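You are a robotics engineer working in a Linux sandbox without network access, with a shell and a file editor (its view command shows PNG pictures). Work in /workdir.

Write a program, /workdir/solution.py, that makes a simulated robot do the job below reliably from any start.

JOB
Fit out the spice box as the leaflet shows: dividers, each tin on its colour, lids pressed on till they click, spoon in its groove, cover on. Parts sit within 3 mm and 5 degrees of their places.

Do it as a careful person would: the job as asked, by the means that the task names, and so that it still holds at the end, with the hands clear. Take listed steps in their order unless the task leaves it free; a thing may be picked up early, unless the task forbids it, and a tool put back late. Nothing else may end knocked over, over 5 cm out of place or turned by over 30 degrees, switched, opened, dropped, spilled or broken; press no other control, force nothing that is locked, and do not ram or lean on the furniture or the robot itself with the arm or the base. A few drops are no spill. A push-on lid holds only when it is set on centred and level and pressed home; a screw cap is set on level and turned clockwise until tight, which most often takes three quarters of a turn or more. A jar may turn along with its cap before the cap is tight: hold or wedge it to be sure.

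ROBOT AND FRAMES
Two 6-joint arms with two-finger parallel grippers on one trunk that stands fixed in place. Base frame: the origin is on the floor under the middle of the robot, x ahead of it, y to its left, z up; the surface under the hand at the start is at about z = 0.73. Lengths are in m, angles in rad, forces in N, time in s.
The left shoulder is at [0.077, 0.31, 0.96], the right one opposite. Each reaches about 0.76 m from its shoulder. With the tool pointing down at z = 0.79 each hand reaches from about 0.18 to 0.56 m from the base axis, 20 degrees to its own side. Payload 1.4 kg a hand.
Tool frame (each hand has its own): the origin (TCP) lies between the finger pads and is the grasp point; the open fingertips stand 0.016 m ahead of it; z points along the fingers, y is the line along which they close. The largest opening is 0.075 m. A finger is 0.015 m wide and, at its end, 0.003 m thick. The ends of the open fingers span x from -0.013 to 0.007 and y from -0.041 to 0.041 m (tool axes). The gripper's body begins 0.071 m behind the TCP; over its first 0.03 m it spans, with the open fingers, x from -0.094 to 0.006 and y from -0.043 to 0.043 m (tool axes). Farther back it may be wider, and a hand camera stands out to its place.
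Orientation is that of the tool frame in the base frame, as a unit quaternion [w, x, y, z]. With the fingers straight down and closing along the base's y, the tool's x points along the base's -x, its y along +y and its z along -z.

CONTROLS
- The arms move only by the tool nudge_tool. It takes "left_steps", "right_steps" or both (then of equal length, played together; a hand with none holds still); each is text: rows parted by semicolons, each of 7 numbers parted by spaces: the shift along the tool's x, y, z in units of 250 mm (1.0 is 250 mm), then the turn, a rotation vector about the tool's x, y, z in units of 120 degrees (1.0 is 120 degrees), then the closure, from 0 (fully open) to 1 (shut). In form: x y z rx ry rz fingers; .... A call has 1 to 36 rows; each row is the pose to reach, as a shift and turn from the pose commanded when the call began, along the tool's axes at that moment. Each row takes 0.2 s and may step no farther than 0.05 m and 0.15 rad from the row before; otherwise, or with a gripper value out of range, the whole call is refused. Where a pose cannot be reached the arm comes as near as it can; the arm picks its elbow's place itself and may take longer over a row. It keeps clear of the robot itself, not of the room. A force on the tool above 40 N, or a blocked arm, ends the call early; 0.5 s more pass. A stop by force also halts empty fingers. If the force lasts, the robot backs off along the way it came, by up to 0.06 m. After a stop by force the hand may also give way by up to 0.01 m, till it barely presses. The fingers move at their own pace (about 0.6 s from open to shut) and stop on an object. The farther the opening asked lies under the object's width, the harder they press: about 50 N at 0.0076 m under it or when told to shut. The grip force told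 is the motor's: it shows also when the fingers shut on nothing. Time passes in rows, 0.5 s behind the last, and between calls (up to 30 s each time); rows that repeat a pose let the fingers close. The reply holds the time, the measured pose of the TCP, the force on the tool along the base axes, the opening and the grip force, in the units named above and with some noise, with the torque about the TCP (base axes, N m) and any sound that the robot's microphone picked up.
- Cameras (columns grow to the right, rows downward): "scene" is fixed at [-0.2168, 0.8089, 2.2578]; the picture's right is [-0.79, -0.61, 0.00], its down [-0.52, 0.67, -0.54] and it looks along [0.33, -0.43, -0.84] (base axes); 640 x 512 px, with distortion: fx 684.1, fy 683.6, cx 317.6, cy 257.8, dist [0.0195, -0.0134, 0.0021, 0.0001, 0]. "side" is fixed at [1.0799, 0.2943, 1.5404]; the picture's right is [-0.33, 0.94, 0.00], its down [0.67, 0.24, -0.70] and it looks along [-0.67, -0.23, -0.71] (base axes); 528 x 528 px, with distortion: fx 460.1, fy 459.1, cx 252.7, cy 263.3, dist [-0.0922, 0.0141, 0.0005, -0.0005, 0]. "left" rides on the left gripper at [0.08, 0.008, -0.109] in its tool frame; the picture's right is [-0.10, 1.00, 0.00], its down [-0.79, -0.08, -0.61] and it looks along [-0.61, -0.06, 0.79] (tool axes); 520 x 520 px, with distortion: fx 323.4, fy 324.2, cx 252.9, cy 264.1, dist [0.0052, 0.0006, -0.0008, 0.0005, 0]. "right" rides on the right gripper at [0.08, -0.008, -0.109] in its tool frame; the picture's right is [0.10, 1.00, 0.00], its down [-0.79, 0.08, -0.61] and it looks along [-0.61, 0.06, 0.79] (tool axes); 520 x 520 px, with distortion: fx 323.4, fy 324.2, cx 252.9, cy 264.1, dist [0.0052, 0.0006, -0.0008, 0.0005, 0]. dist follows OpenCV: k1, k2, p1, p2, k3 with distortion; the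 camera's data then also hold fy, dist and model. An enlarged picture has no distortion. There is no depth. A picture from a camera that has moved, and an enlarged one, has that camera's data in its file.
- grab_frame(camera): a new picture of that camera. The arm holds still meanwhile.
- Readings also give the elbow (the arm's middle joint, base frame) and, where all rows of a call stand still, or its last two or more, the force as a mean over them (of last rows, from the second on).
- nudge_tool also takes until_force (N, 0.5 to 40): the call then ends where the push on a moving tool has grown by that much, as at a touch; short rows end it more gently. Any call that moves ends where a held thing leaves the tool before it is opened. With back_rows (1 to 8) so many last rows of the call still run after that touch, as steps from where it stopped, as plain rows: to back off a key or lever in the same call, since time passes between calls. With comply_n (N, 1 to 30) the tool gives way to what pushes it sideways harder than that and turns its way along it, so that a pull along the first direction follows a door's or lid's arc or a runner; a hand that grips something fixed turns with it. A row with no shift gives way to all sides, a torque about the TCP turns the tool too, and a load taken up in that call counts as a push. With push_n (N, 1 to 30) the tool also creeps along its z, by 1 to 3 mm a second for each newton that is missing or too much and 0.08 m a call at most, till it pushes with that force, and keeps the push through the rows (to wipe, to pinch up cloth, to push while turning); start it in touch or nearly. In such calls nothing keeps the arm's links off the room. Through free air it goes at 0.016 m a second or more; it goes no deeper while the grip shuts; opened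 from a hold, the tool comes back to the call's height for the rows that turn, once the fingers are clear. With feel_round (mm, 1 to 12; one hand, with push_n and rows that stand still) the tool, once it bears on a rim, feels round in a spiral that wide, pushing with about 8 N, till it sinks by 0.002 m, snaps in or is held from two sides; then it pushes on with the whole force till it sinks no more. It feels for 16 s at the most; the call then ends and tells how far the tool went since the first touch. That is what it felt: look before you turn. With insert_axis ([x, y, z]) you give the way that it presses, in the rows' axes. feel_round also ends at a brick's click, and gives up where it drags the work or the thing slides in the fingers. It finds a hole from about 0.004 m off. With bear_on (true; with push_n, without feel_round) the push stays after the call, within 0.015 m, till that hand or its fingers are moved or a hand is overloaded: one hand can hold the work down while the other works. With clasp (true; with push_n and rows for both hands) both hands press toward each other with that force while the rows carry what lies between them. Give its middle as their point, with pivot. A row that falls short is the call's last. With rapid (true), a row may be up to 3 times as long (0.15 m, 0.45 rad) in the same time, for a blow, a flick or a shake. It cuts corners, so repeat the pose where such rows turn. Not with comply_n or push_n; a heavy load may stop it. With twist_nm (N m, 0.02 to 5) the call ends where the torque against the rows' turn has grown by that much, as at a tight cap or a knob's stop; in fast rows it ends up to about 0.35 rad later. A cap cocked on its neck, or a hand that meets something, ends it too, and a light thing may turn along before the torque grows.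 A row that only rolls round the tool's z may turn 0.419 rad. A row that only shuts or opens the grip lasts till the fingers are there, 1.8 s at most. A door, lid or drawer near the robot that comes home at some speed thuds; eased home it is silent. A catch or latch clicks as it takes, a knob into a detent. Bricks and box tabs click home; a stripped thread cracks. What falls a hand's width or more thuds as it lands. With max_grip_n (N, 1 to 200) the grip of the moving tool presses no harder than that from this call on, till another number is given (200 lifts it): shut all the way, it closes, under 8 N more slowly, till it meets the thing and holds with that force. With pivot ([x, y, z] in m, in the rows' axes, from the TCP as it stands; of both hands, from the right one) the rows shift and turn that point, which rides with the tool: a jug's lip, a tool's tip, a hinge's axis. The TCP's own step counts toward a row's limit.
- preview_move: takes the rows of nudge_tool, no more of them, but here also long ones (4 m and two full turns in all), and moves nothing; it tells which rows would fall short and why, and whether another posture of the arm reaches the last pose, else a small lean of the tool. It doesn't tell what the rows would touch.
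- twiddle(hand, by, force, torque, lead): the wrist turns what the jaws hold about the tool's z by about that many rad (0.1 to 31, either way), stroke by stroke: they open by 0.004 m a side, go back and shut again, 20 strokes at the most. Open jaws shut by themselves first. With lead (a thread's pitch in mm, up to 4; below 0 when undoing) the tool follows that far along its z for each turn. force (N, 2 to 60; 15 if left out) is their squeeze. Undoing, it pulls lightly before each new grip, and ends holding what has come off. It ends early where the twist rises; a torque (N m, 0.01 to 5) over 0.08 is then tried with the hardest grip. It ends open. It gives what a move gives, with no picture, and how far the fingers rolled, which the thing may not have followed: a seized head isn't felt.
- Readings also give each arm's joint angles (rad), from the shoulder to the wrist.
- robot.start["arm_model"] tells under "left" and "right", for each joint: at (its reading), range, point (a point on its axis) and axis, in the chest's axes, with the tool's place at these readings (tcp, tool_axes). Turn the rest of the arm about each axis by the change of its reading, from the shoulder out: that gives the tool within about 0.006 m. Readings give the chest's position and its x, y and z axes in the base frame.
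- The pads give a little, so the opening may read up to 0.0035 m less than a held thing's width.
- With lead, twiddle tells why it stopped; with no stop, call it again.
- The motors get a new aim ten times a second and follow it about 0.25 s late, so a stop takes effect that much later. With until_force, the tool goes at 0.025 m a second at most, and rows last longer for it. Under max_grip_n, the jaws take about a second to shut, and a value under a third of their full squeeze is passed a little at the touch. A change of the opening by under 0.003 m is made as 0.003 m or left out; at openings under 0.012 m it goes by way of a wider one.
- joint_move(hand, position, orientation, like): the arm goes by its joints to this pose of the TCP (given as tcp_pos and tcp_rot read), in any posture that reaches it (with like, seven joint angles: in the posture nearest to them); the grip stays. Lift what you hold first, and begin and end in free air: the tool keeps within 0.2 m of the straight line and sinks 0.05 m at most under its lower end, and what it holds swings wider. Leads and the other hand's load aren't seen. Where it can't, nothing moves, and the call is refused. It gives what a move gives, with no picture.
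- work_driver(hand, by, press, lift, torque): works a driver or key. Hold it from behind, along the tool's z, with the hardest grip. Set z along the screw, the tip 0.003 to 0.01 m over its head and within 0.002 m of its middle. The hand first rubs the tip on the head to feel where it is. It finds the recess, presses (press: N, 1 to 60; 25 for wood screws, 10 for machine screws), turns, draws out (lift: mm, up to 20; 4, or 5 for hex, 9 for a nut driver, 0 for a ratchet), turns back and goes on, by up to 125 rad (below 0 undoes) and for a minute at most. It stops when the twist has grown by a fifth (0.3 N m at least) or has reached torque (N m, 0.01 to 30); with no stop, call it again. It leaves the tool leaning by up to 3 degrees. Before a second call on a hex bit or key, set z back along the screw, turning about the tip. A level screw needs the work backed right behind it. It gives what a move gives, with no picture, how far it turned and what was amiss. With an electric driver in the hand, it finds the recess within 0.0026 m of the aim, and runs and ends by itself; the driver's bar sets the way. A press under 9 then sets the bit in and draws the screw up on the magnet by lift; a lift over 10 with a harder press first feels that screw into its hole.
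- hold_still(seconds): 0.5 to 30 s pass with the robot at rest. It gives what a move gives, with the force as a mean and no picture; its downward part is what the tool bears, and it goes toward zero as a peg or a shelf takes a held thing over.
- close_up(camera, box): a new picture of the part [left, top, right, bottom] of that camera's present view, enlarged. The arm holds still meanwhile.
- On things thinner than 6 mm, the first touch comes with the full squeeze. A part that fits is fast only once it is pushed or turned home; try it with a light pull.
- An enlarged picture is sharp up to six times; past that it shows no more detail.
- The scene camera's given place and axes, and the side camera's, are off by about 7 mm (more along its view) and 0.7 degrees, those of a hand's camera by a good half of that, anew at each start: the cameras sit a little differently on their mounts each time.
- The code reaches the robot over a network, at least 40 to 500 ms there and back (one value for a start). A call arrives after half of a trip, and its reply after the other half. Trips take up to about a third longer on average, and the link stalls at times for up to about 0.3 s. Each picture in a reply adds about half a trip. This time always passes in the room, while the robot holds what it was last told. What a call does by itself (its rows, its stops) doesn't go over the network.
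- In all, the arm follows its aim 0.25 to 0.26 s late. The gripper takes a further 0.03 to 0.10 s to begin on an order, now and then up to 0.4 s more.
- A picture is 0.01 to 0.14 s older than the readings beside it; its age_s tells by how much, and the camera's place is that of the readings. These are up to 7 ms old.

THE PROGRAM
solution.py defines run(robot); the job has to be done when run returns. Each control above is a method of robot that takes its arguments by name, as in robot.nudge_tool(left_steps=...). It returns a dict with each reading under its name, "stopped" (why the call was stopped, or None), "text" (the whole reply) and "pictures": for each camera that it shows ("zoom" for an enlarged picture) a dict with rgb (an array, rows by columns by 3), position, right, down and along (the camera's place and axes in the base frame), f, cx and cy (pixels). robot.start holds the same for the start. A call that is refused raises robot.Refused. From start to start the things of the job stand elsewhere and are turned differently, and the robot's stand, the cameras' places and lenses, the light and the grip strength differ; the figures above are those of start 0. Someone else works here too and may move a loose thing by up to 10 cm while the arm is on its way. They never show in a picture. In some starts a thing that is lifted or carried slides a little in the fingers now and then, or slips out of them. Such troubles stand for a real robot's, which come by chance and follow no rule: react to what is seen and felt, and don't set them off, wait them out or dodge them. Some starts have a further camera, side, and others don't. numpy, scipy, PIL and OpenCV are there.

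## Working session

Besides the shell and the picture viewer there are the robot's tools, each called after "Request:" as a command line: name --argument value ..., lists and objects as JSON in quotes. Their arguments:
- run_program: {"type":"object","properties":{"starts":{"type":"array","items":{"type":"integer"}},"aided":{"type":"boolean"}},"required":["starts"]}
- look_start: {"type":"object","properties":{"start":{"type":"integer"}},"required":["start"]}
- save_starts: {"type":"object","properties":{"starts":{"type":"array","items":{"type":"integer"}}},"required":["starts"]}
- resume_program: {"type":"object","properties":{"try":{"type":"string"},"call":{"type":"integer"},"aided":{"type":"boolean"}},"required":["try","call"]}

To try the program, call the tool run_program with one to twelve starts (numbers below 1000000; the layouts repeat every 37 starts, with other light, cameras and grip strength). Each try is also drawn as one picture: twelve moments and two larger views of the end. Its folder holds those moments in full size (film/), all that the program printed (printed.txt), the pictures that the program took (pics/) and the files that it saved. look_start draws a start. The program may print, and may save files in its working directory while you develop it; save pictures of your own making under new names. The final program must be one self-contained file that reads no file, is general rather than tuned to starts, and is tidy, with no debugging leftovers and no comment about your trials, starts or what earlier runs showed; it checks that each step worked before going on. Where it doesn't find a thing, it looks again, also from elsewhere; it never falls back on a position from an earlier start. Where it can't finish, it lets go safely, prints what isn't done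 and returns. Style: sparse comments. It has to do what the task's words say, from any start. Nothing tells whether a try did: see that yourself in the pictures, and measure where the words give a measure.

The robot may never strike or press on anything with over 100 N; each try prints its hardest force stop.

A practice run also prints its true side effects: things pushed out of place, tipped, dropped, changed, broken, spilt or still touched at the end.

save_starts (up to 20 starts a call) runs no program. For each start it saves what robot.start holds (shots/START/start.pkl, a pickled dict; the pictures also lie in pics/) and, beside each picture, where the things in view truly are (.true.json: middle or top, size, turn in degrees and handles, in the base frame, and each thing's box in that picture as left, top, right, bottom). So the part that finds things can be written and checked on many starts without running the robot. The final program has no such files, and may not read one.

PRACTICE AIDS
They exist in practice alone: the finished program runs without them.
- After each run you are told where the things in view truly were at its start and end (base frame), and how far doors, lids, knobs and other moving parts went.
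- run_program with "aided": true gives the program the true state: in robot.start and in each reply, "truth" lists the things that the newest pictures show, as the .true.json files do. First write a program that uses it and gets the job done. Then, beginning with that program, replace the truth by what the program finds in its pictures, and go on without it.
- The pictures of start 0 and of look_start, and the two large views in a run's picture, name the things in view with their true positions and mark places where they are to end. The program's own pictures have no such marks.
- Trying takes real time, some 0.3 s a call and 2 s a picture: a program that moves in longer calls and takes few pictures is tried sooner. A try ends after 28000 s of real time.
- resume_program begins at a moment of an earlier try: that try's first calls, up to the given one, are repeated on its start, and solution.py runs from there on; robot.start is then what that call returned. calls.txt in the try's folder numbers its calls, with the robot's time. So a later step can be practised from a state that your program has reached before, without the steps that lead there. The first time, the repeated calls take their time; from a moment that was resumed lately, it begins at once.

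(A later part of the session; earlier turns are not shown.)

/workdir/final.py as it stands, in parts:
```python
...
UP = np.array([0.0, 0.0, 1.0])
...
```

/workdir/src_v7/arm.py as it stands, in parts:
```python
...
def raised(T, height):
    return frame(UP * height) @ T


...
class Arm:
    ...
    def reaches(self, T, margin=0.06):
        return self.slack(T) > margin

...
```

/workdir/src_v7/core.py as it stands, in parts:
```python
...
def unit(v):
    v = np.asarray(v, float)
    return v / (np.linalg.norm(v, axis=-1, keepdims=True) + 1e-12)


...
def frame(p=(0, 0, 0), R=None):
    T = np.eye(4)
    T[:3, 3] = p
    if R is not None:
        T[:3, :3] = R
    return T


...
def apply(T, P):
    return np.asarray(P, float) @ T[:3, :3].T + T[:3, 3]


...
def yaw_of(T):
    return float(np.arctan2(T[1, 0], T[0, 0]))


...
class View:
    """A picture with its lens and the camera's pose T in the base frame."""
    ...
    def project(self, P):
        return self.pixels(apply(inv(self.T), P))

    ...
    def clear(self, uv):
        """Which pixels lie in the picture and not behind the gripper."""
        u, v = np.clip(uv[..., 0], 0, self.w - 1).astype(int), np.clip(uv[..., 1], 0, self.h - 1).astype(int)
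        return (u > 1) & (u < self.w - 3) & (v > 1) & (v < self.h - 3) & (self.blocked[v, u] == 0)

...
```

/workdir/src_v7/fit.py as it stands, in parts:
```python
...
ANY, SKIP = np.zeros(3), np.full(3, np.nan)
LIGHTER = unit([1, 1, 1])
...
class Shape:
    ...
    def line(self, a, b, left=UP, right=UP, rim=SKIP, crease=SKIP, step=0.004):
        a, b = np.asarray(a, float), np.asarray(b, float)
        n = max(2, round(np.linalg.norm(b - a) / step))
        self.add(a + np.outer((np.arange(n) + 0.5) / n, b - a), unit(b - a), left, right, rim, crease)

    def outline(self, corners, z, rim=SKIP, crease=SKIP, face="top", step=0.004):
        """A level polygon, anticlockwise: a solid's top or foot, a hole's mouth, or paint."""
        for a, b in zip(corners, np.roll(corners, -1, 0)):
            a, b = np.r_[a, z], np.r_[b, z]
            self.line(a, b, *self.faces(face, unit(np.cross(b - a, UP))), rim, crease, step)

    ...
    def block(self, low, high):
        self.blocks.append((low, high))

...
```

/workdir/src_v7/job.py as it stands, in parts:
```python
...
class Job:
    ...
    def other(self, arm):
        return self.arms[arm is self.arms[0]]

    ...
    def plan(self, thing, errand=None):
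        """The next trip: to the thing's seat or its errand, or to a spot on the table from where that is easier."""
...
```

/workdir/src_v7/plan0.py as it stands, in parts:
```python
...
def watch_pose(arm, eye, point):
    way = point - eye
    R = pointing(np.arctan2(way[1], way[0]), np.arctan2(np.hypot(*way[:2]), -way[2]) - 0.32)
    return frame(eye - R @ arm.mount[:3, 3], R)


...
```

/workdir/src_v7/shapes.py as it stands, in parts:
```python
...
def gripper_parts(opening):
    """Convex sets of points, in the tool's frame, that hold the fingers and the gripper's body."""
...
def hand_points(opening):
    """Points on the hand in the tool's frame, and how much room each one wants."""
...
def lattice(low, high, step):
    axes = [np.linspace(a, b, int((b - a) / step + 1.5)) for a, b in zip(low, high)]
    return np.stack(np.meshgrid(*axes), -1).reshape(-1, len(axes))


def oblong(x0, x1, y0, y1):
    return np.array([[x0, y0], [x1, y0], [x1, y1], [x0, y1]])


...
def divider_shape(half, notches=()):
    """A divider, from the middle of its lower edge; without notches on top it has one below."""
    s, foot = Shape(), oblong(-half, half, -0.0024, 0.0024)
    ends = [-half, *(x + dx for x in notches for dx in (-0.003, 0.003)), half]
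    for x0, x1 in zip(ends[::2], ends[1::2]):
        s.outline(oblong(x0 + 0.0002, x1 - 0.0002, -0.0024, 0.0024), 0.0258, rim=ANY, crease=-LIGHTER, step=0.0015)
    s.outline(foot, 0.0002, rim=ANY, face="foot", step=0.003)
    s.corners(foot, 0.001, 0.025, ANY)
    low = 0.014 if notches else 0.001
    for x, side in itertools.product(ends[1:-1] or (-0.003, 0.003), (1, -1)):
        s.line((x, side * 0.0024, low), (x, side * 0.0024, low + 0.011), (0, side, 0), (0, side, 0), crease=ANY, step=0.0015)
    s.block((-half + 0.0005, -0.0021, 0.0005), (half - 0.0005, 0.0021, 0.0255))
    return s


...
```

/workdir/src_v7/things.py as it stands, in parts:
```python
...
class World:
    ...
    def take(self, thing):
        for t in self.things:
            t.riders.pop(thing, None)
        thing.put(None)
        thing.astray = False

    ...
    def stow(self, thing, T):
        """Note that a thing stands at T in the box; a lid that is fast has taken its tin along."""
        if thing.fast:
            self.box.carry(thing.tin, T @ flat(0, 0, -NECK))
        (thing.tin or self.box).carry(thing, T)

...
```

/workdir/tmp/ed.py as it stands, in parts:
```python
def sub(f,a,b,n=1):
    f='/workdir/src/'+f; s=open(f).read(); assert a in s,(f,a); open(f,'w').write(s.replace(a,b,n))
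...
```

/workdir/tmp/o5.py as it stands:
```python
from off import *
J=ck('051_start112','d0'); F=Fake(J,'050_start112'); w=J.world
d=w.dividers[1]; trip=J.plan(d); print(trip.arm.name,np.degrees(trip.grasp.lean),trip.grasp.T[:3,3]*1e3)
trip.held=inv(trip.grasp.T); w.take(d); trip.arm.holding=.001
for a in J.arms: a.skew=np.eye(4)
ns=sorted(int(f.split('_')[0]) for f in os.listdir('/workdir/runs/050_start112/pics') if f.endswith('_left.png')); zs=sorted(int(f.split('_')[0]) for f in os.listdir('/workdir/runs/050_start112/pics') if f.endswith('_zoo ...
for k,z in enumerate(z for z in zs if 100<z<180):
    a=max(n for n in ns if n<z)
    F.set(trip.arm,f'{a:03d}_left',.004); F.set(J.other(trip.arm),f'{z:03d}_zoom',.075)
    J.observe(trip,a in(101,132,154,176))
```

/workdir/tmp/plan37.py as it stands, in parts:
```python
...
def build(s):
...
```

View /workdir/tmp/a.png

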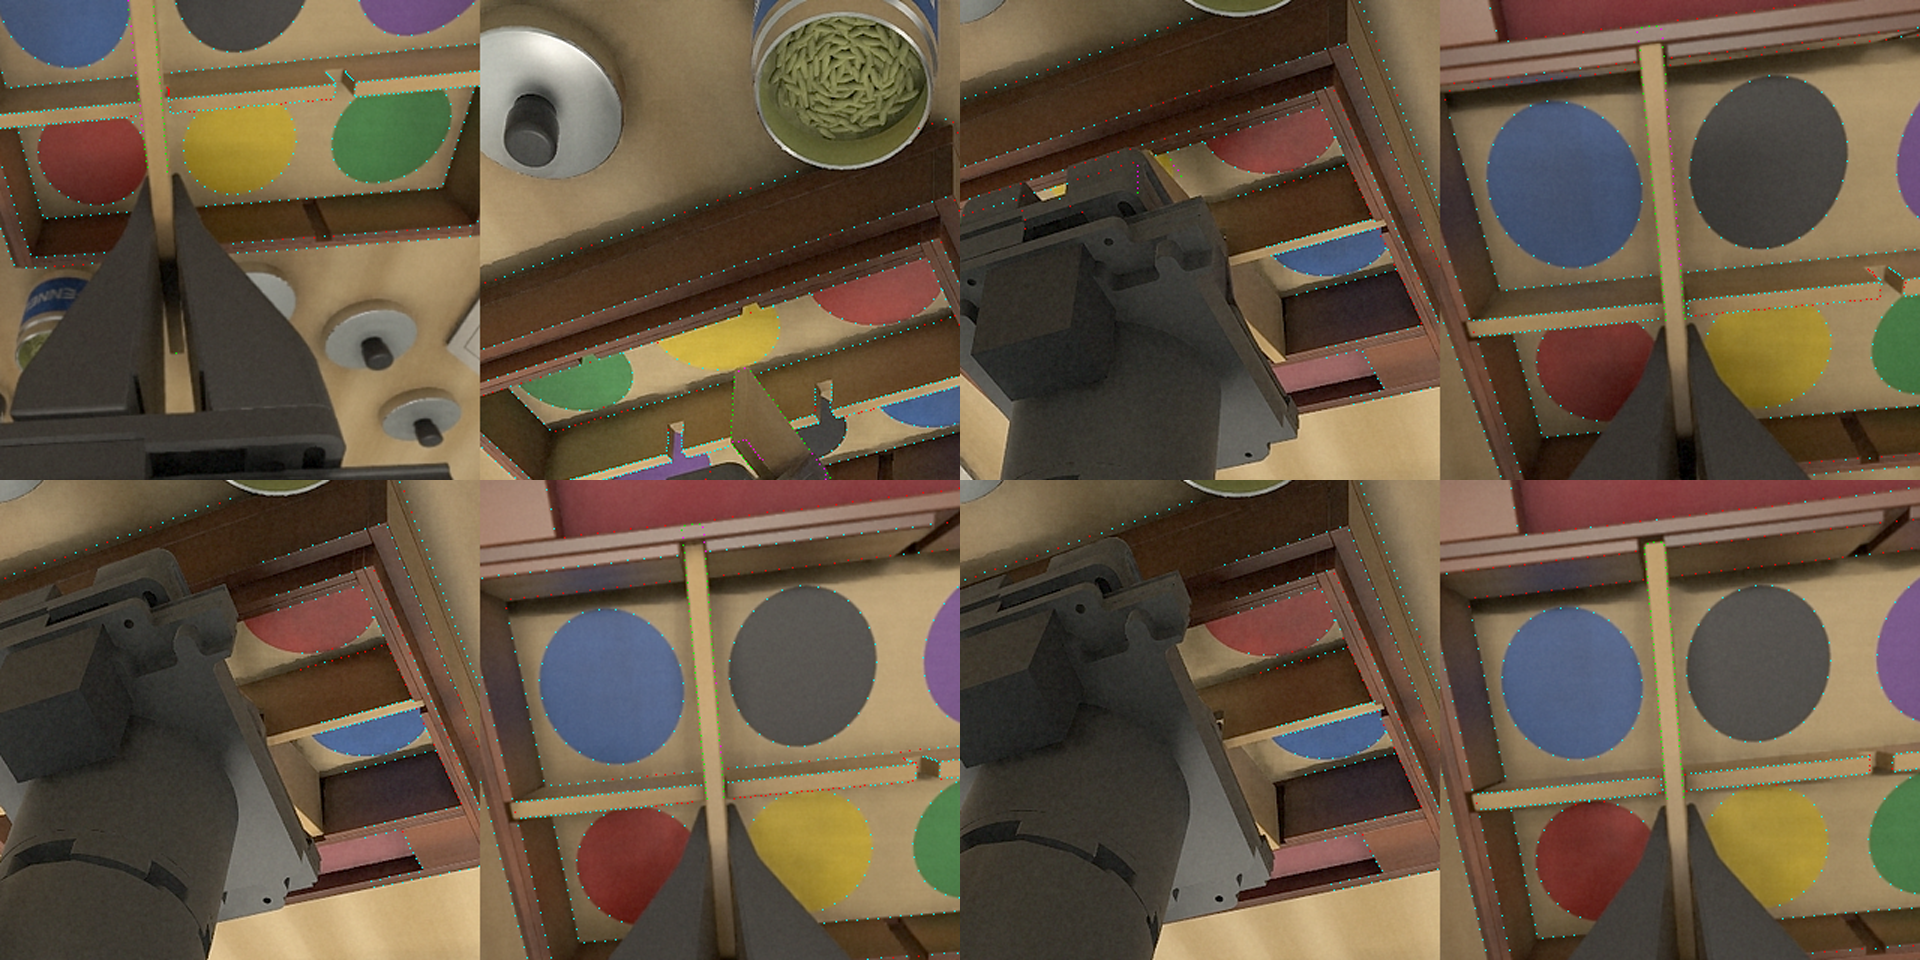

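```bash
cd /workdir && cat tmp/plan37.py; sed -n 1,92p src/fit.py
```

```text
from tmp.ck import *
import json
def truth(s):
    T={}
    for f in glob.glob(f'/workdir/shots/{s}/pics/*.true.json'):
        d=json.load(open(f))
        for t in (d if isinstance(d,list) else d['things']): T[(t['name'],tuple(t['centre']))]=t
    return list(T.values())
NAMES=dict(cinnamon='red',ginger='yellow',cardamom='green',fennel='blue',pepper='black',cloves='purple')
def build(s):
    class S: start=pickle.load(open(f'/workdir/shots/{s}/start.pkl','rb')); Refused=Exception
    J=Job(S()); W=J.world; k=0; ds=[]
    for t in truth(s):
        n,c,y=t['name'],t['centre'],np.radians(t['yaw'])
        if n=='spice box': W.box.put(flat(*c[:2],TABLE+FLOOR,y)@flat(0,.01825))
        elif n=='long divider': L=flat(*c[:2],TABLE,y)
        elif n=='short divider': ds.append(c)
        elif n=='tin lid' and k<6: W.lids[k].put(flat(*c[:2],TABLE)); k+=1
        elif n.endswith(' tin'): [x for x in W.tins if x.colour==NAMES[n.split()[0]]][0].put(flat(*c[:2],TABLE))
        elif 'spoon' in n: W.spoon.put(flat(*c[:2],c[2]-.003,y))
        elif 'cover' in n: W.cover.put(flat(*c[:2],TABLE,y))
    for p in pickle.load(open('/workdir/tmp/lids37.pkl','rb')).get(s,[]):
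        if k<6: W.lids[k].put(flat(*p,TABLE)); k+=1
    if apply(inv(L),ds[0])[1]>0: L=L@flat(0,0,0,np.pi)
    W.rack.put(L@flat(0,-.034)); W.wall=-.46
    xy=lattice((.2,-.45),(.8,.55),.004); J.clutter=xy[(W.distance(np.c_[xy,np.full(len(xy),TABLE+.004)],W.others(*W.tins,*W.lids))<.006)]
    return J
def go(s):
    t0=time.time()
    J=build(s); W=J.world; out=[]
    for k in range(30):
        if k==9: J.pair_lids()
        todo=[t for t in W.todo() if t.T is not None]
        if not todo: break
        t=todo[0]; t.tries+=1; t.done=True
        for leg in range(6):
            try: tr=J.plan(t)
            except Trouble: [x.put(x.last) for x in (t,W.spoon) if x.T is None]; out.append(t.name[:3]+':XXX %.2f,%.2f'%tuple(t.T[:2,3])); t.done=t.tries>1 or t.kind!='lid'; W.parts[9:15]=sorted(W.parts[9:15],key=lambda l:l is t); break
            a=tr.arm; b=[a.chain.bend(a.posture(T@tr.grasp.T)) for T in(tr.source,tr.target)]
            be=a.berth(tr.source@tr.grasp.T,hand_points(tr.grasp.wide)[0]); roll=np.arcsin(tr.source[2,1])
            if tr.thing is t and tr.cost>3.5 or be<.008 or tr.thing is t and b[1]<.65: out.append('%s:%s%s c%.1f l%.0f b%.2f/%.2f'%(t.name[:3],a.name[0].upper(),'f' if tr.final else 'r',tr.cost,np.degrees(tr.grasp.lean),*b)+(' be%.0f'%(be*1e3))*bool(be<.02)+(' ro%.2f'%roll)*bool(abs(roll)>.01))
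            if tr.thing is not t:
                out.append('spoon:%s%s c%.1f l%.0f x%.0f'%(a.name[0].upper(),'rake' if tr.errand else 'r',tr.cost,np.degrees(tr.grasp.lean),apply(tr.grasp.T,[0,0,.0105])[0]*1e3))
                if tr.errand:
                    c,T,legs=best_stroke(W,a,t,tr.grasp.T); r=a.span(t.T); t.put(frame(legs[-1]-.012*unit(legs[-1]))@t.T); out.append('r %.3f->%.3f bend %.2f'%(r,a.span(t.T),a.chain.bend(a.posture(T))))
                else: tr.thing.put(tr.target)
                continue
            W.take(t)
            if tr.final: W.stow(t,W.box.T@tr.seat); break
            t.put(tr.target)
    print(s,'%.0fs'%(time.time()-t0),' | '.join(out),flush=True)
if __name__=='__main__':
    for s in sys.argv[1:]: go(int(s))
from core import *  #dev

ANY, SKIP = np.zeros(3), np.full(3, np.nan)
LIGHTER = unit([1, 1, 1])
WARMER = unit([0.55, 0.2, -0.75])


class Shape:
    """A thing's edges and solids in its own frame.

    An edge has a face on its left and one on its right, and an expected change of log colour:
    `rim` from the thing to what lies behind it, `crease` from the left face to the right one.
    """

    def __init__(self):
        self.rows = np.zeros((0, 7, 3))
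        self.walls, self.blocks, self.drums = [], [], []
        self.trust = 1.0

    def add(self, *columns):
        self.rows = np.concatenate([self.rows, np.stack(np.broadcast_arrays(*columns, self.trust), 1)])

    def line(self, a, b, left=UP, right=UP, rim=SKIP, crease=SKIP, step=0.004):
        a, b = np.asarray(a, float), np.asarray(b, float)
        n = max(2, round(np.linalg.norm(b - a) / step))
        self.add(a + np.outer((np.arange(n) + 0.5) / n, b - a), unit(b - a), left, right, rim, crease)

    def outline(self, corners, z, rim=SKIP, crease=SKIP, face="top", step=0.004):
        """A level polygon, anticlockwise: a solid's top or foot, a hole's mouth, or paint."""
        for a, b in zip(corners, np.roll(corners, -1, 0)):
            a, b = np.r_[a, z], np.r_[b, z]
            self.line(a, b, *self.faces(face, unit(np.cross(b - a, UP))), rim, crease, step)

    def corners(self, corners, z0, z1, rim):
        """The upright edges of a prism, where they stand against what lies behind it."""
        sides = unit(np.cross(np.insert(np.roll(corners, -1, 0) - corners, 2, 0, 1), UP))
        for at, before, after in zip(corners, np.roll(sides, 1, 0), sides):
            self.line(np.r_[at, z0], np.r_[at, z1], before, after, rim, step=0.002)

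    def ring(self, r, z, rim=SKIP, crease=SKIP, face="top", at=(0, 0), n=48):
        a = np.linspace(0, 2 * np.pi, n, endpoint=False)
        out = np.column_stack([np.cos(a), np.sin(a), 0 * a])
        self.add(np.r_[at, z] + r * out, np.cross(UP, out), *self.faces(face, out), rim, crease)

    @staticmethod
    def faces(face, out):
        slope = 0.8 * out + 0.6 * UP
        return {"top": (UP, out), "foot": (out, -UP), "mouth": (-out, UP), "paint": (UP, UP), "band": (out, out),
                "above slope": (UP, slope), "below slope": (slope, out)}[face]

    def block(self, low, high):
        self.blocks.append((low, high))

    def edges(self, eye):
        """Points, tangents, expected contrasts and weights of the edges that face the eye."""
        P, D, left, right, rim, crease, trust = self.rows.transpose(1, 0, 2)
        look = unit(eye - P)
        a, b = np.sum(left * look, 1, keepdims=True), np.sum(right * look, 1, keepdims=True)
        want = np.where((a > 0) & (b > 0), crease, np.where(a > 0, rim, -rim))
        ok = (np.maximum(a, b)[:, 0] > 0.12) & ~np.isnan(want[:, 0])
        parts = [(P[ok], D[ok], want[ok], trust[ok, 0])]
        for r, z0, z1, rim in self.walls:
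            far = np.hypot(*eye[:2])
            for side in (1, -1) if far > 1.5 * r else ():
                a = np.arctan2(eye[1], eye[0]) + side * np.arccos(r / far)
                P = np.array([[r * np.cos(a), r * np.sin(a), z] for z in np.arange(z0, z1, 0.0015)])
                parts.append((P, np.tile(side * UP, (len(P), 1)), np.tile(rim, (len(P), 1)), np.ones(len(P))))
        return [np.concatenate(c) for c in zip(*parts)]

    def hides(self, eye, P, grow=0.0):
        """Which of the points P lie behind one of the solids."""
        d = P - eye
        d = np.where(np.abs(d) < 1e-9, 1e-9, d)
        end = 1 - 0.0003 / np.linalg.norm(d, axis=1)
        hidden = np.zeros(len(P), bool)
        for low, high in self.blocks:
            t0, t1 = (np.subtract(low, grow) - eye) / d, (np.add(high, grow) - eye) / d
            hidden |= np.maximum(np.minimum(t0, t1).max(1), 0) < np.minimum(np.maximum(t0, t1).min(1), end)
        for r, z0, z1 in self.drums:
            a, b = np.sum(d[:, :2] ** 2, 1), d[:, :2] @ eye[:2]
            root = np.sqrt(np.maximum(b * b - a * (eye[:2] @ eye[:2] - (r + grow) ** 2), 0))
            t0, t1 = (z0 - grow - eye[2]) / d[:, 2], (z1 + grow - eye[2]) / d[:, 2]
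            enter = np.maximum((-b - root) / a, np.minimum(t0, t1))
            hidden |= np.maximum(enter, 0) < np.minimum(np.minimum((-b + root) / a, np.maximum(t0, t1)), end)
        return hidden

    def distance(self, P):
        """How far each of the points P lies outside the solids."""
        gaps = [np.maximum(low - P, P - high) for low, high in self.blocks]
        gaps += [np.column_stack([np.hypot(P[:, 0], P[:, 1]) - r, np.maximum(z0 - P[:, 2], P[:, 2] - z1)])
                 for r, z0, z1 in self.drums]
        return np.min([np.linalg.norm(np.maximum(g, 0), axis=1) + np.minimum(g.max(1), 0) for g in gaps], 0)
```

```bash
cd /workdir && cat > tmp/w37.py <<'E'
from tmp.plan37 import *
def seen(J,tr,eye,h):
    arm=J.other(tr.arm); T=watch_pose(arm,np.array(eye),tr.box.T[:3,3]); S=raised(tr.box.T@tr.seat,h); tool=S@tr.grasp.T
    v=View(dict(rgb=np.zeros((520,520,3),np.uint8),f=500,cx=260,cy=260,position=eye,right=[1,0,0],down=[0,1,0],along=[0,0,1]))
    z=unit(tr.box.T[:3,3]-eye); x=unit(np.cross(z,UP)); v.T=frame(eye,np.column_stack([x,np.cross(z,x),z]))
    for p in gripper_parts(.005)+[lattice((-.094,-.045,-.2),(.006,.045,-.071),.05),lattice((0.03, -0.03, -0.15), (0.1, 0.03, -0.1), 0.05)]: v.block(apply(tool,p),.005)
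    half=tr.thing.radius; P=np.c_[np.linspace(-half,half,25),np.zeros(25),np.full(25,.0258)]
    return v.clear(v.project(apply(S,P))),T,tool
EY=[(0.28,-0.28,1.05),(0.49,-0.26,1.01),(.2,-.22,1.0),(.22,-.14,1.0),(.28,-.28,.95),(.24,-.2,.95),(.2,-.1,.95),(.49,-.26,.95)]
for s in range(37):
    J=build(s); W=J.world; out=[]
    for d in W.dividers:
        try: tr=J.plan(d)
        except Trouble: out.append('xx'); break
        arm=J.other(tr.arm)
        if arm.name!='right': out.append('L'); W.take(d); W.stow(d,W.box.T@tr.seat); continue
        r=[]
        for e in EY:
            c,T,tool=seen(J,tr,e,.02); ok=arm.reaches(T,.05)
            gap=np.linalg.norm(apply(T,hand_points(.075)[0][::5])[:,None]-apply(tool,hand_points(.005)[0][::5]),axis=2).min()
            r.append('%2d%s'%(c.sum(),' ' if ok and gap>.09 else 'u' if not ok else 'c'))
        out.append(''.join(r)); W.take(d); W.stow(d,W.box.T@tr.seat)
    print('%2d %4.0f,%4.0f,%4.0f'%(s,*W.box.T[:2,3]*1e3,np.degrees(yaw_of(W.box.T))),' | '.join(out),flush=True)
E
./py tmp/w37.py
```

```text
 0  533, 130, -97 13 25 17 18 16 18 18 25  | 18 19 17 17 19 17 17 19  | 18 18 18 17 18 18 16 19 
 1  449,  56,-177 20 21 19 19c19 19c19c21  |  4  4c16 16c11 15c17c 3c | 11 25 13 15 12 13 15 25 
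 2  395, 140, -90 10 10 16 12 10 15 18c10  | 17 17 17 16 17 17 16c18  | 17 18 17 17 17 17 16 17 
 3  495,  90, -90 15 21 19 19 16 19 20 25  | 18 18 16 16 18 17 15 19  | 17 19 17 17 18 17 16 19 
 4  502, 149, -81 17 10 19 20 18 18 20 10  | 18 18 16 15 17 16 15 18  | 17 18 16 15 17 17 15 18 
 5  491, 158, -96 11  9 17 18 14 17 18  8  | 17 19 17 17 18 18 16 19  | 18 18 17 16 18 17 16 18 
 6  491,  94,-102  6  6 18 18 12 17 19  5  | 18 18 18 18 18 18 16 18  | 18 18 17 17 18 18 17 18 
 7  440,  81, -91 11 10 18 18 14 17 19c10  | 18 18 16 16c18 17 15c18  | 17 17 16 16 17 17 16 17 
 8  589, 106, -88 18 17 18 18 18 18 19 17  | 18 19 16 16 18 17 14 19  | 17 18 17 16 17 17 15 19 
 9  503, 139, -93 14 23 18 19 17 18 19 25  | 18 18 17 16 18 17 16 18  | 18 19 17 17 17 17 16 19 
10  474, 161, -90 11 18 18 18 15 17 19 14  | 17 18 16 16 17 17 15 18  | 17 17 16 16 17 16 16 17 
11  566,  67, -88 12  9 15 16 14 16 17  9  | 17 19 16 11 17 16 11 19  | 18 19 16 17 17 17 15 19 
12  425, 166,-173 20 20 19 19 20 20 18 20  |  4  2 13 13  9 12 16c 1  | 11  9 14 15 13 15 17  6 
13  485, 113, 160 21 20 20 20 21 20 19 20  |  4  4  4  4  2  3 12c11  |  8  9 11 13  7 12 14  9 
14  528, 149, -96 14 24 18 19 17 17 19 25  | 18 19 17 17 18 17 17 19  | 18 18 18 18 18 18 17 18 
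15  492, 154, -86 16  9 18 18 17 18 19  7  | 17 19 17 16 17 17 15 19  | 17 18 17 16 17 17 15 18 
16  376, 152, -96  9 11 11 11  8 10 16c14  | 17 18 17 17 17 17 17c18  | 17 17 17 17 18 17 17 18 
17  521, 115, 174 21 21 19 19 20 20 20 21  | 10  7 14 15 10 14 16  5  | 11 13 13 13 11 13 15 11 
18  560, 122,  -7 20 20 20 20 20 20 20 21  | xx
19  389, 104, -82 11 10 18 18c15 17 19c 9  | 17 17 15 15c17 16 14c18  | 17 17 16 16 17 17 16c17 
20  524, 155, -91 17  6 18 18 17 18 19  6  | 18 19 17 16 18 17 16 19  | 18 18 17 17 18 18 16 19 
21  397, 119,-147 18 20 16  8c18 18  6c20  | 15  4 17 17c16 17 18c 3  | 16  4 18 18 17 17 18 10 
22  445, 140, -90 11  9 17 18 14 17 19  9  | 17 17 16 16 17 16 16 18  | 17 17 16 16 17 17 16 17 
23  480,  81,  88 11 12 18 19 16 18 20 10  | 17 19 17 17 17 17 16 19  | 18 18 16 16 18 17 15c18 
24  478,  75, -84 16 11 19 20 17 19 20 10  | 17 19 16 15 18 16 11c19  | 16 18 16 15 17 16 15 18 
25  373, 135, -90 10 11 11 11 10 12 17c10  | 17 18 17 16 17 17 16c18  | 16 17 16 16 17 16 16 17 
26  433, 153, -76 17  9 19 19 17 18 19  8  | 16 17 15 14 16 16 14 17  | 16 17 16 15 16 16 14 17 
27  495, 140, -90 11 19 18 18 17 18 19 25  | 17 19 17 17 17 17 16 19  | 18 18 17 16 17 17 17 18 
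28  376, 149, -87 11 10 16 11 10 15 18c10  | 17 17 17 16 17 17 16c18  | 16 17 16 16 16 17 16 18 
29  466, 149, -94 11  9 17 17 12 17 18  9  | 18 18 17 16 18 17 16 18  | 17 17 17 16 17 17 16 17 
30  495, 140, -90 11 19 18 18 17 18 19 25  | 17 19 17 17 17 17 16 19  | 18 18 17 16 17 17 17 18 
31  420, 184,-177 20 20 19 20 20 20 19 20  |  4  3 11 12  3 11 14  2  |  3  6 14 15 11 14 16 12 
32  507, 189,   4 19 21 19 19 19 19 19 21  | 14  6 14 16 14 16 16  6  | 10  8 14 16 12 14 16  8 
33  391, 168,  89 10 10 14 11 10 13 17 10  | 17 17 17 17 17 17 16 17  | 17 17 17 17 17 17 16c18 
34  495,  90, -90 15 21 19 19 16 19 20 25  | 18 18 16 16 18 17 15 19  | 17 19 17 17 18 17 16 19 
35  486,  85, -80 17 10 19 20 18 20 20 10  | 17 19 16 12 17 16 11c19  | 17 18 15 15 17 16 14 18 
36  517, 184,  -4 20 20 19 19 19 19 19 21  | 11 11 14 16 13 14 16  7  |  4  1 13 14  8 12 15  0 
```

```bash
cd /workdir && cat tmp/ed.py && ./py - <<'E'
from tmp.ed import *
sub('src/shapes.py','''        s.outline(oblong(x0 + 0.0002, x1 - 0.0002, -0.0024, 0.0024), 0.0258, rim=ANY, crease=-LIGHTER, step=0.0015)
''','''        top = np.insert(oblong(x0 + 0.0002, x1 - 0.0002, -0.0024, 0.0024), 2, 0.0258, 1)
        for a, b, step in zip(top, np.roll(top, -1, 0), (0.0015, 0.0004) * 2):
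            s.line(a, b, UP, unit(np.cross(b - a, UP)), ANY, -LIGHTER, step)
''')
E
sed -i 's/^J=ck(.*$/&; w.dividers[1].shape=divider_shape(.06)/' tmp/o5.py; ./py tmp/o5.py | cut -c1-90
```

```text
def sub(f,a,b,n=1):
    f='/workdir/src/'+f; s=open(f).read(); assert a in s,(f,a); open(f,'w').write(s.replace(a,b,n))
def between(f,a,b,new):
    f='/workdir/src/'+f; s=open(f).read(); i=s.index(a); j=s.index(b,i) if b else len(s); open(f,'w').write(s[:i]+new+s[j:])
left 0.0 [12.   0.  19.7]
  obs 1.5 -0.5 52.3 0.1 -0.8 0.3 | 0.77/126 -0.4 -0.1 2.1 0.1 -0.4 -0.0 | 0.90/654 1.2 -0.
  obs 3.1 0.1 32.2 0.2 -2.9 -0.2 | 0.71/92 0.0 -0.0 1.5 0.1 -3.0 -0.0 | 0.76/585 -0.0 0.1 
  obs 1.7 5.7 27.9 1.4 -0.2 0.1 | 0.70/85 0.0 0.1 1.5 -0.0 -2.7 -0.2 | 0.81/511 -0.3 -0.0 
  obs 2.2 2.7 24.7 1.6 -4.6 -0.1 | 0.82/105 0.3 -0.1 -0.6 0.0 -6.9 0.0 | 0.80/490 -0.1 0.2
  obs 1.3 -0.6 20.9 1.3 -6.1 -0.2 | 0.75/95 0.7 0.1 -0.7 0.0 -7.7 0.0 | 0.78/472 -0.1 0.2 
  obs -1.2 -0.3 14.2 0.4 -5.1 -0.2 | 0.72/72 0.4 0.2 -4.6 0.0 -10.3 -0.1 | 0.78/423 -0.1 -
  obs -1.0 -0.1 14.0 0.5 -5.4 -0.2 | 0.66/65 0.7 0.2 -4.7 0.1 -11.4 -0.1 | 0.77/412 -0.1 0
  obs -0.9 0.2 13.5 1.0 -6.0 -0.2 | 0.65/62 0.7 0.2 -4.8 0.1 -12.3 -0.1 | 0.77/411 -0.0 0.
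  obs -0.6 -0.1 44.1 0.6 -8.6 -0.1 | 0.47/71 1.4 0.3 -5.4 0.1 -14.7 -0.2 | 0.75/626 -0.1 0
  obs 1.5 1.1 26.4 0.6 -5.2 0.5 | 0.88/88 4.8 -0.1 -10.3 0.1 -17.0 -0.1 | 0.82/616 0.5 0.3
  obs -0.7 -0.7 13.4 0.3 -3.8 -0.2 | 0.95/84 4.3 -0.1 -10.3 0.1 -16.4 -0.1 | 0.73/350 0.1 
  obs -0.4 0.6 8.4 0.7 -3.9 -0.2 | 0.93/82 4.6 0.0 -10.4 0.1 -17.1 -0.1 | 0.72/313 -0.1 0.
  obs -1.5 0.6 9.1 0.9 -1.4 -0.3 | 0.80/70 4.3 0.1 -10.4 0.1 -17.0 -0.2 | 0.68/289 -0.1 0.
  obs -1.6 0.6 9.0 1.0 -1.4 -0.4 | 0.89/78 5.1 0.1 -10.6 0.1 -18.5 -0.2 | 0.77/296 -0.1 -0
  obs -3.4 -1.6 48.4 -0.5 -1.0 -0.1 | 0.60/57 5.1 0.1 -10.7 0.1 -18.5 -0.2 | 0.79/522 0.0 
  obs 0.9 0.0 29.3 0.3 -0.8 -0.0 | 0.69/59 9.1 0.0 -13.6 0.1 -19.6 -0.2 | 0.86/610 -0.7 -0
  obs 2.4 2.2 18.9 0.7 -1.3 0.0 | 1.00/86 9.2 -0.1 -13.6 0.1 -20.0 -0.3 | 0.74/336 0.3 -0.
  obs 1.8 0.9 9.6 0.6 -0.2 -0.3 | 0.99/85 8.7 -0.1 -13.6 0.1 -19.2 -0.3 | 0.76/304 0.4 -0.
  obs 1.9 1.1 8.6 1.3 -0.4 -0.5 | 1.00/86 8.7 -0.1 -13.6 0.1 -19.3 -0.3 | 0.79/305 -0.1 0.
  obs 2.3 1.0 8.1 1.2 -1.1 -0.5 | 1.00/86 8.9 -0.1 -13.7 0.1 -19.8 -0.3 | 0.77/297 -0.0 -0
  obs -7.3 -6.4 40.6 -0.3 -0.3 0.1 | 0.90/84 8.9 -0.2 -13.7 0.1 -19.8 -0.3 | 0.79/454 0.1 
  obs 15.0 10.6 23.0 3.7 -2.1 0.1 | 0.81/71 9.0 -0.1 -15.3 0.1 -19.4 -0.4 | 0.88/636 -0.5 Traceback (most recent call last):
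  File "<stdin>", line 2, in <module>
  File "/workdir/tmp/ed.py", line 2, in sub
    f='/workdir/src/'+f; s=open(f).read(); assert a in s,(f,a); open(f,'w').write(s.replace(a,b,n))
                           ~~~~^^^
FileNotFoundError: [Errno 2] No such file or directory: '/workdir/src/src/shapes.py'
```

```bash
cd /workdir && ls && wc -l src/*.py && cat tmp/ed.py && cat build.py
```

```text
__pycache__
aims.py
build.py
ck
ck_old
dev0.py
dev1.py
devkit.py
drops.py
dry.py
dv.py
final.py
lg.py
off.py
pics
pipeline.py
py
runs
shots
solution.py
src
src_v1
src_v2
src_v3
src_v4
src_v5
src_v6
src_v7
start0
tmp
   286 src/arm.py
    57 src/calib.py
   150 src/core.py
   107 src/find.py
   217 src/fit.py
   174 src/grasps.py
   108 src/hunt.py
   857 src/job.py
    80 src/kin.py
    14 src/main.py
    48 src/plan0.py
   176 src/shapes.py
   266 src/things.py
    53 src/tones.py
  2593 total
def sub(f,a,b,n=1):
    f='/workdir/src/'+f; s=open(f).read(); assert a in s,(f,a); open(f,'w').write(s.replace(a,b,n))
def between(f,a,b,new):
    f='/workdir/src/'+f; s=open(f).read(); i=s.index(a); j=s.index(b,i) if b else len(s); open(f,'w').write(s[:i]+new+s[j:])
import re
HEAD='''"""Fit out the spice box: dividers, tins, lids, spoon and cover.

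Things are found by their colours and then placed exactly by fitting their edges in the hand cameras' pictures.
One hand carries each part while the other one's camera watches it go into the box.
"""
'''
PARTS=[('core','Geometry and pictures'),('kin','Kinematics'),('fit','Fitting shapes to pictures'),('tones','Colours'),('shapes','Shapes'),
 ('find','Seeking things'),('hunt','Seeking things that have fallen'),('things','The things on the table'),('arm','Moving an arm'),('calib','Calibration'),('plan0','Poses to look from'),('grasps','Grasps'),('job','The job'),('main',None)]
out=HEAD
for k,(name,title) in enumerate(PARTS):
    lines=[l for l in open(f'/workdir/src/{name}.py').read().split('\n') if not l.rstrip().endswith('#dev')]
    text='\n'.join(lines).strip('\n')+'\n'
    if k==0:
        i=text.index('\nUP ='); out+=text[:i]+f'\n# {title}\n'+text[i:]
    else:
        out+='\n\n'+(f'# {title}\n\n' if title else '')+text
out=re.sub(r'\n{4,}','\n\n\n',out)
assert '#dev' not in out and 'note(' not in out and 'self.said' not in out
compile(out,'solution.py','exec'); open('/workdir/final.py','w').write(out); print(out.count('\n'),'lines; longest',max(map(len,out.split('\n'))))
```

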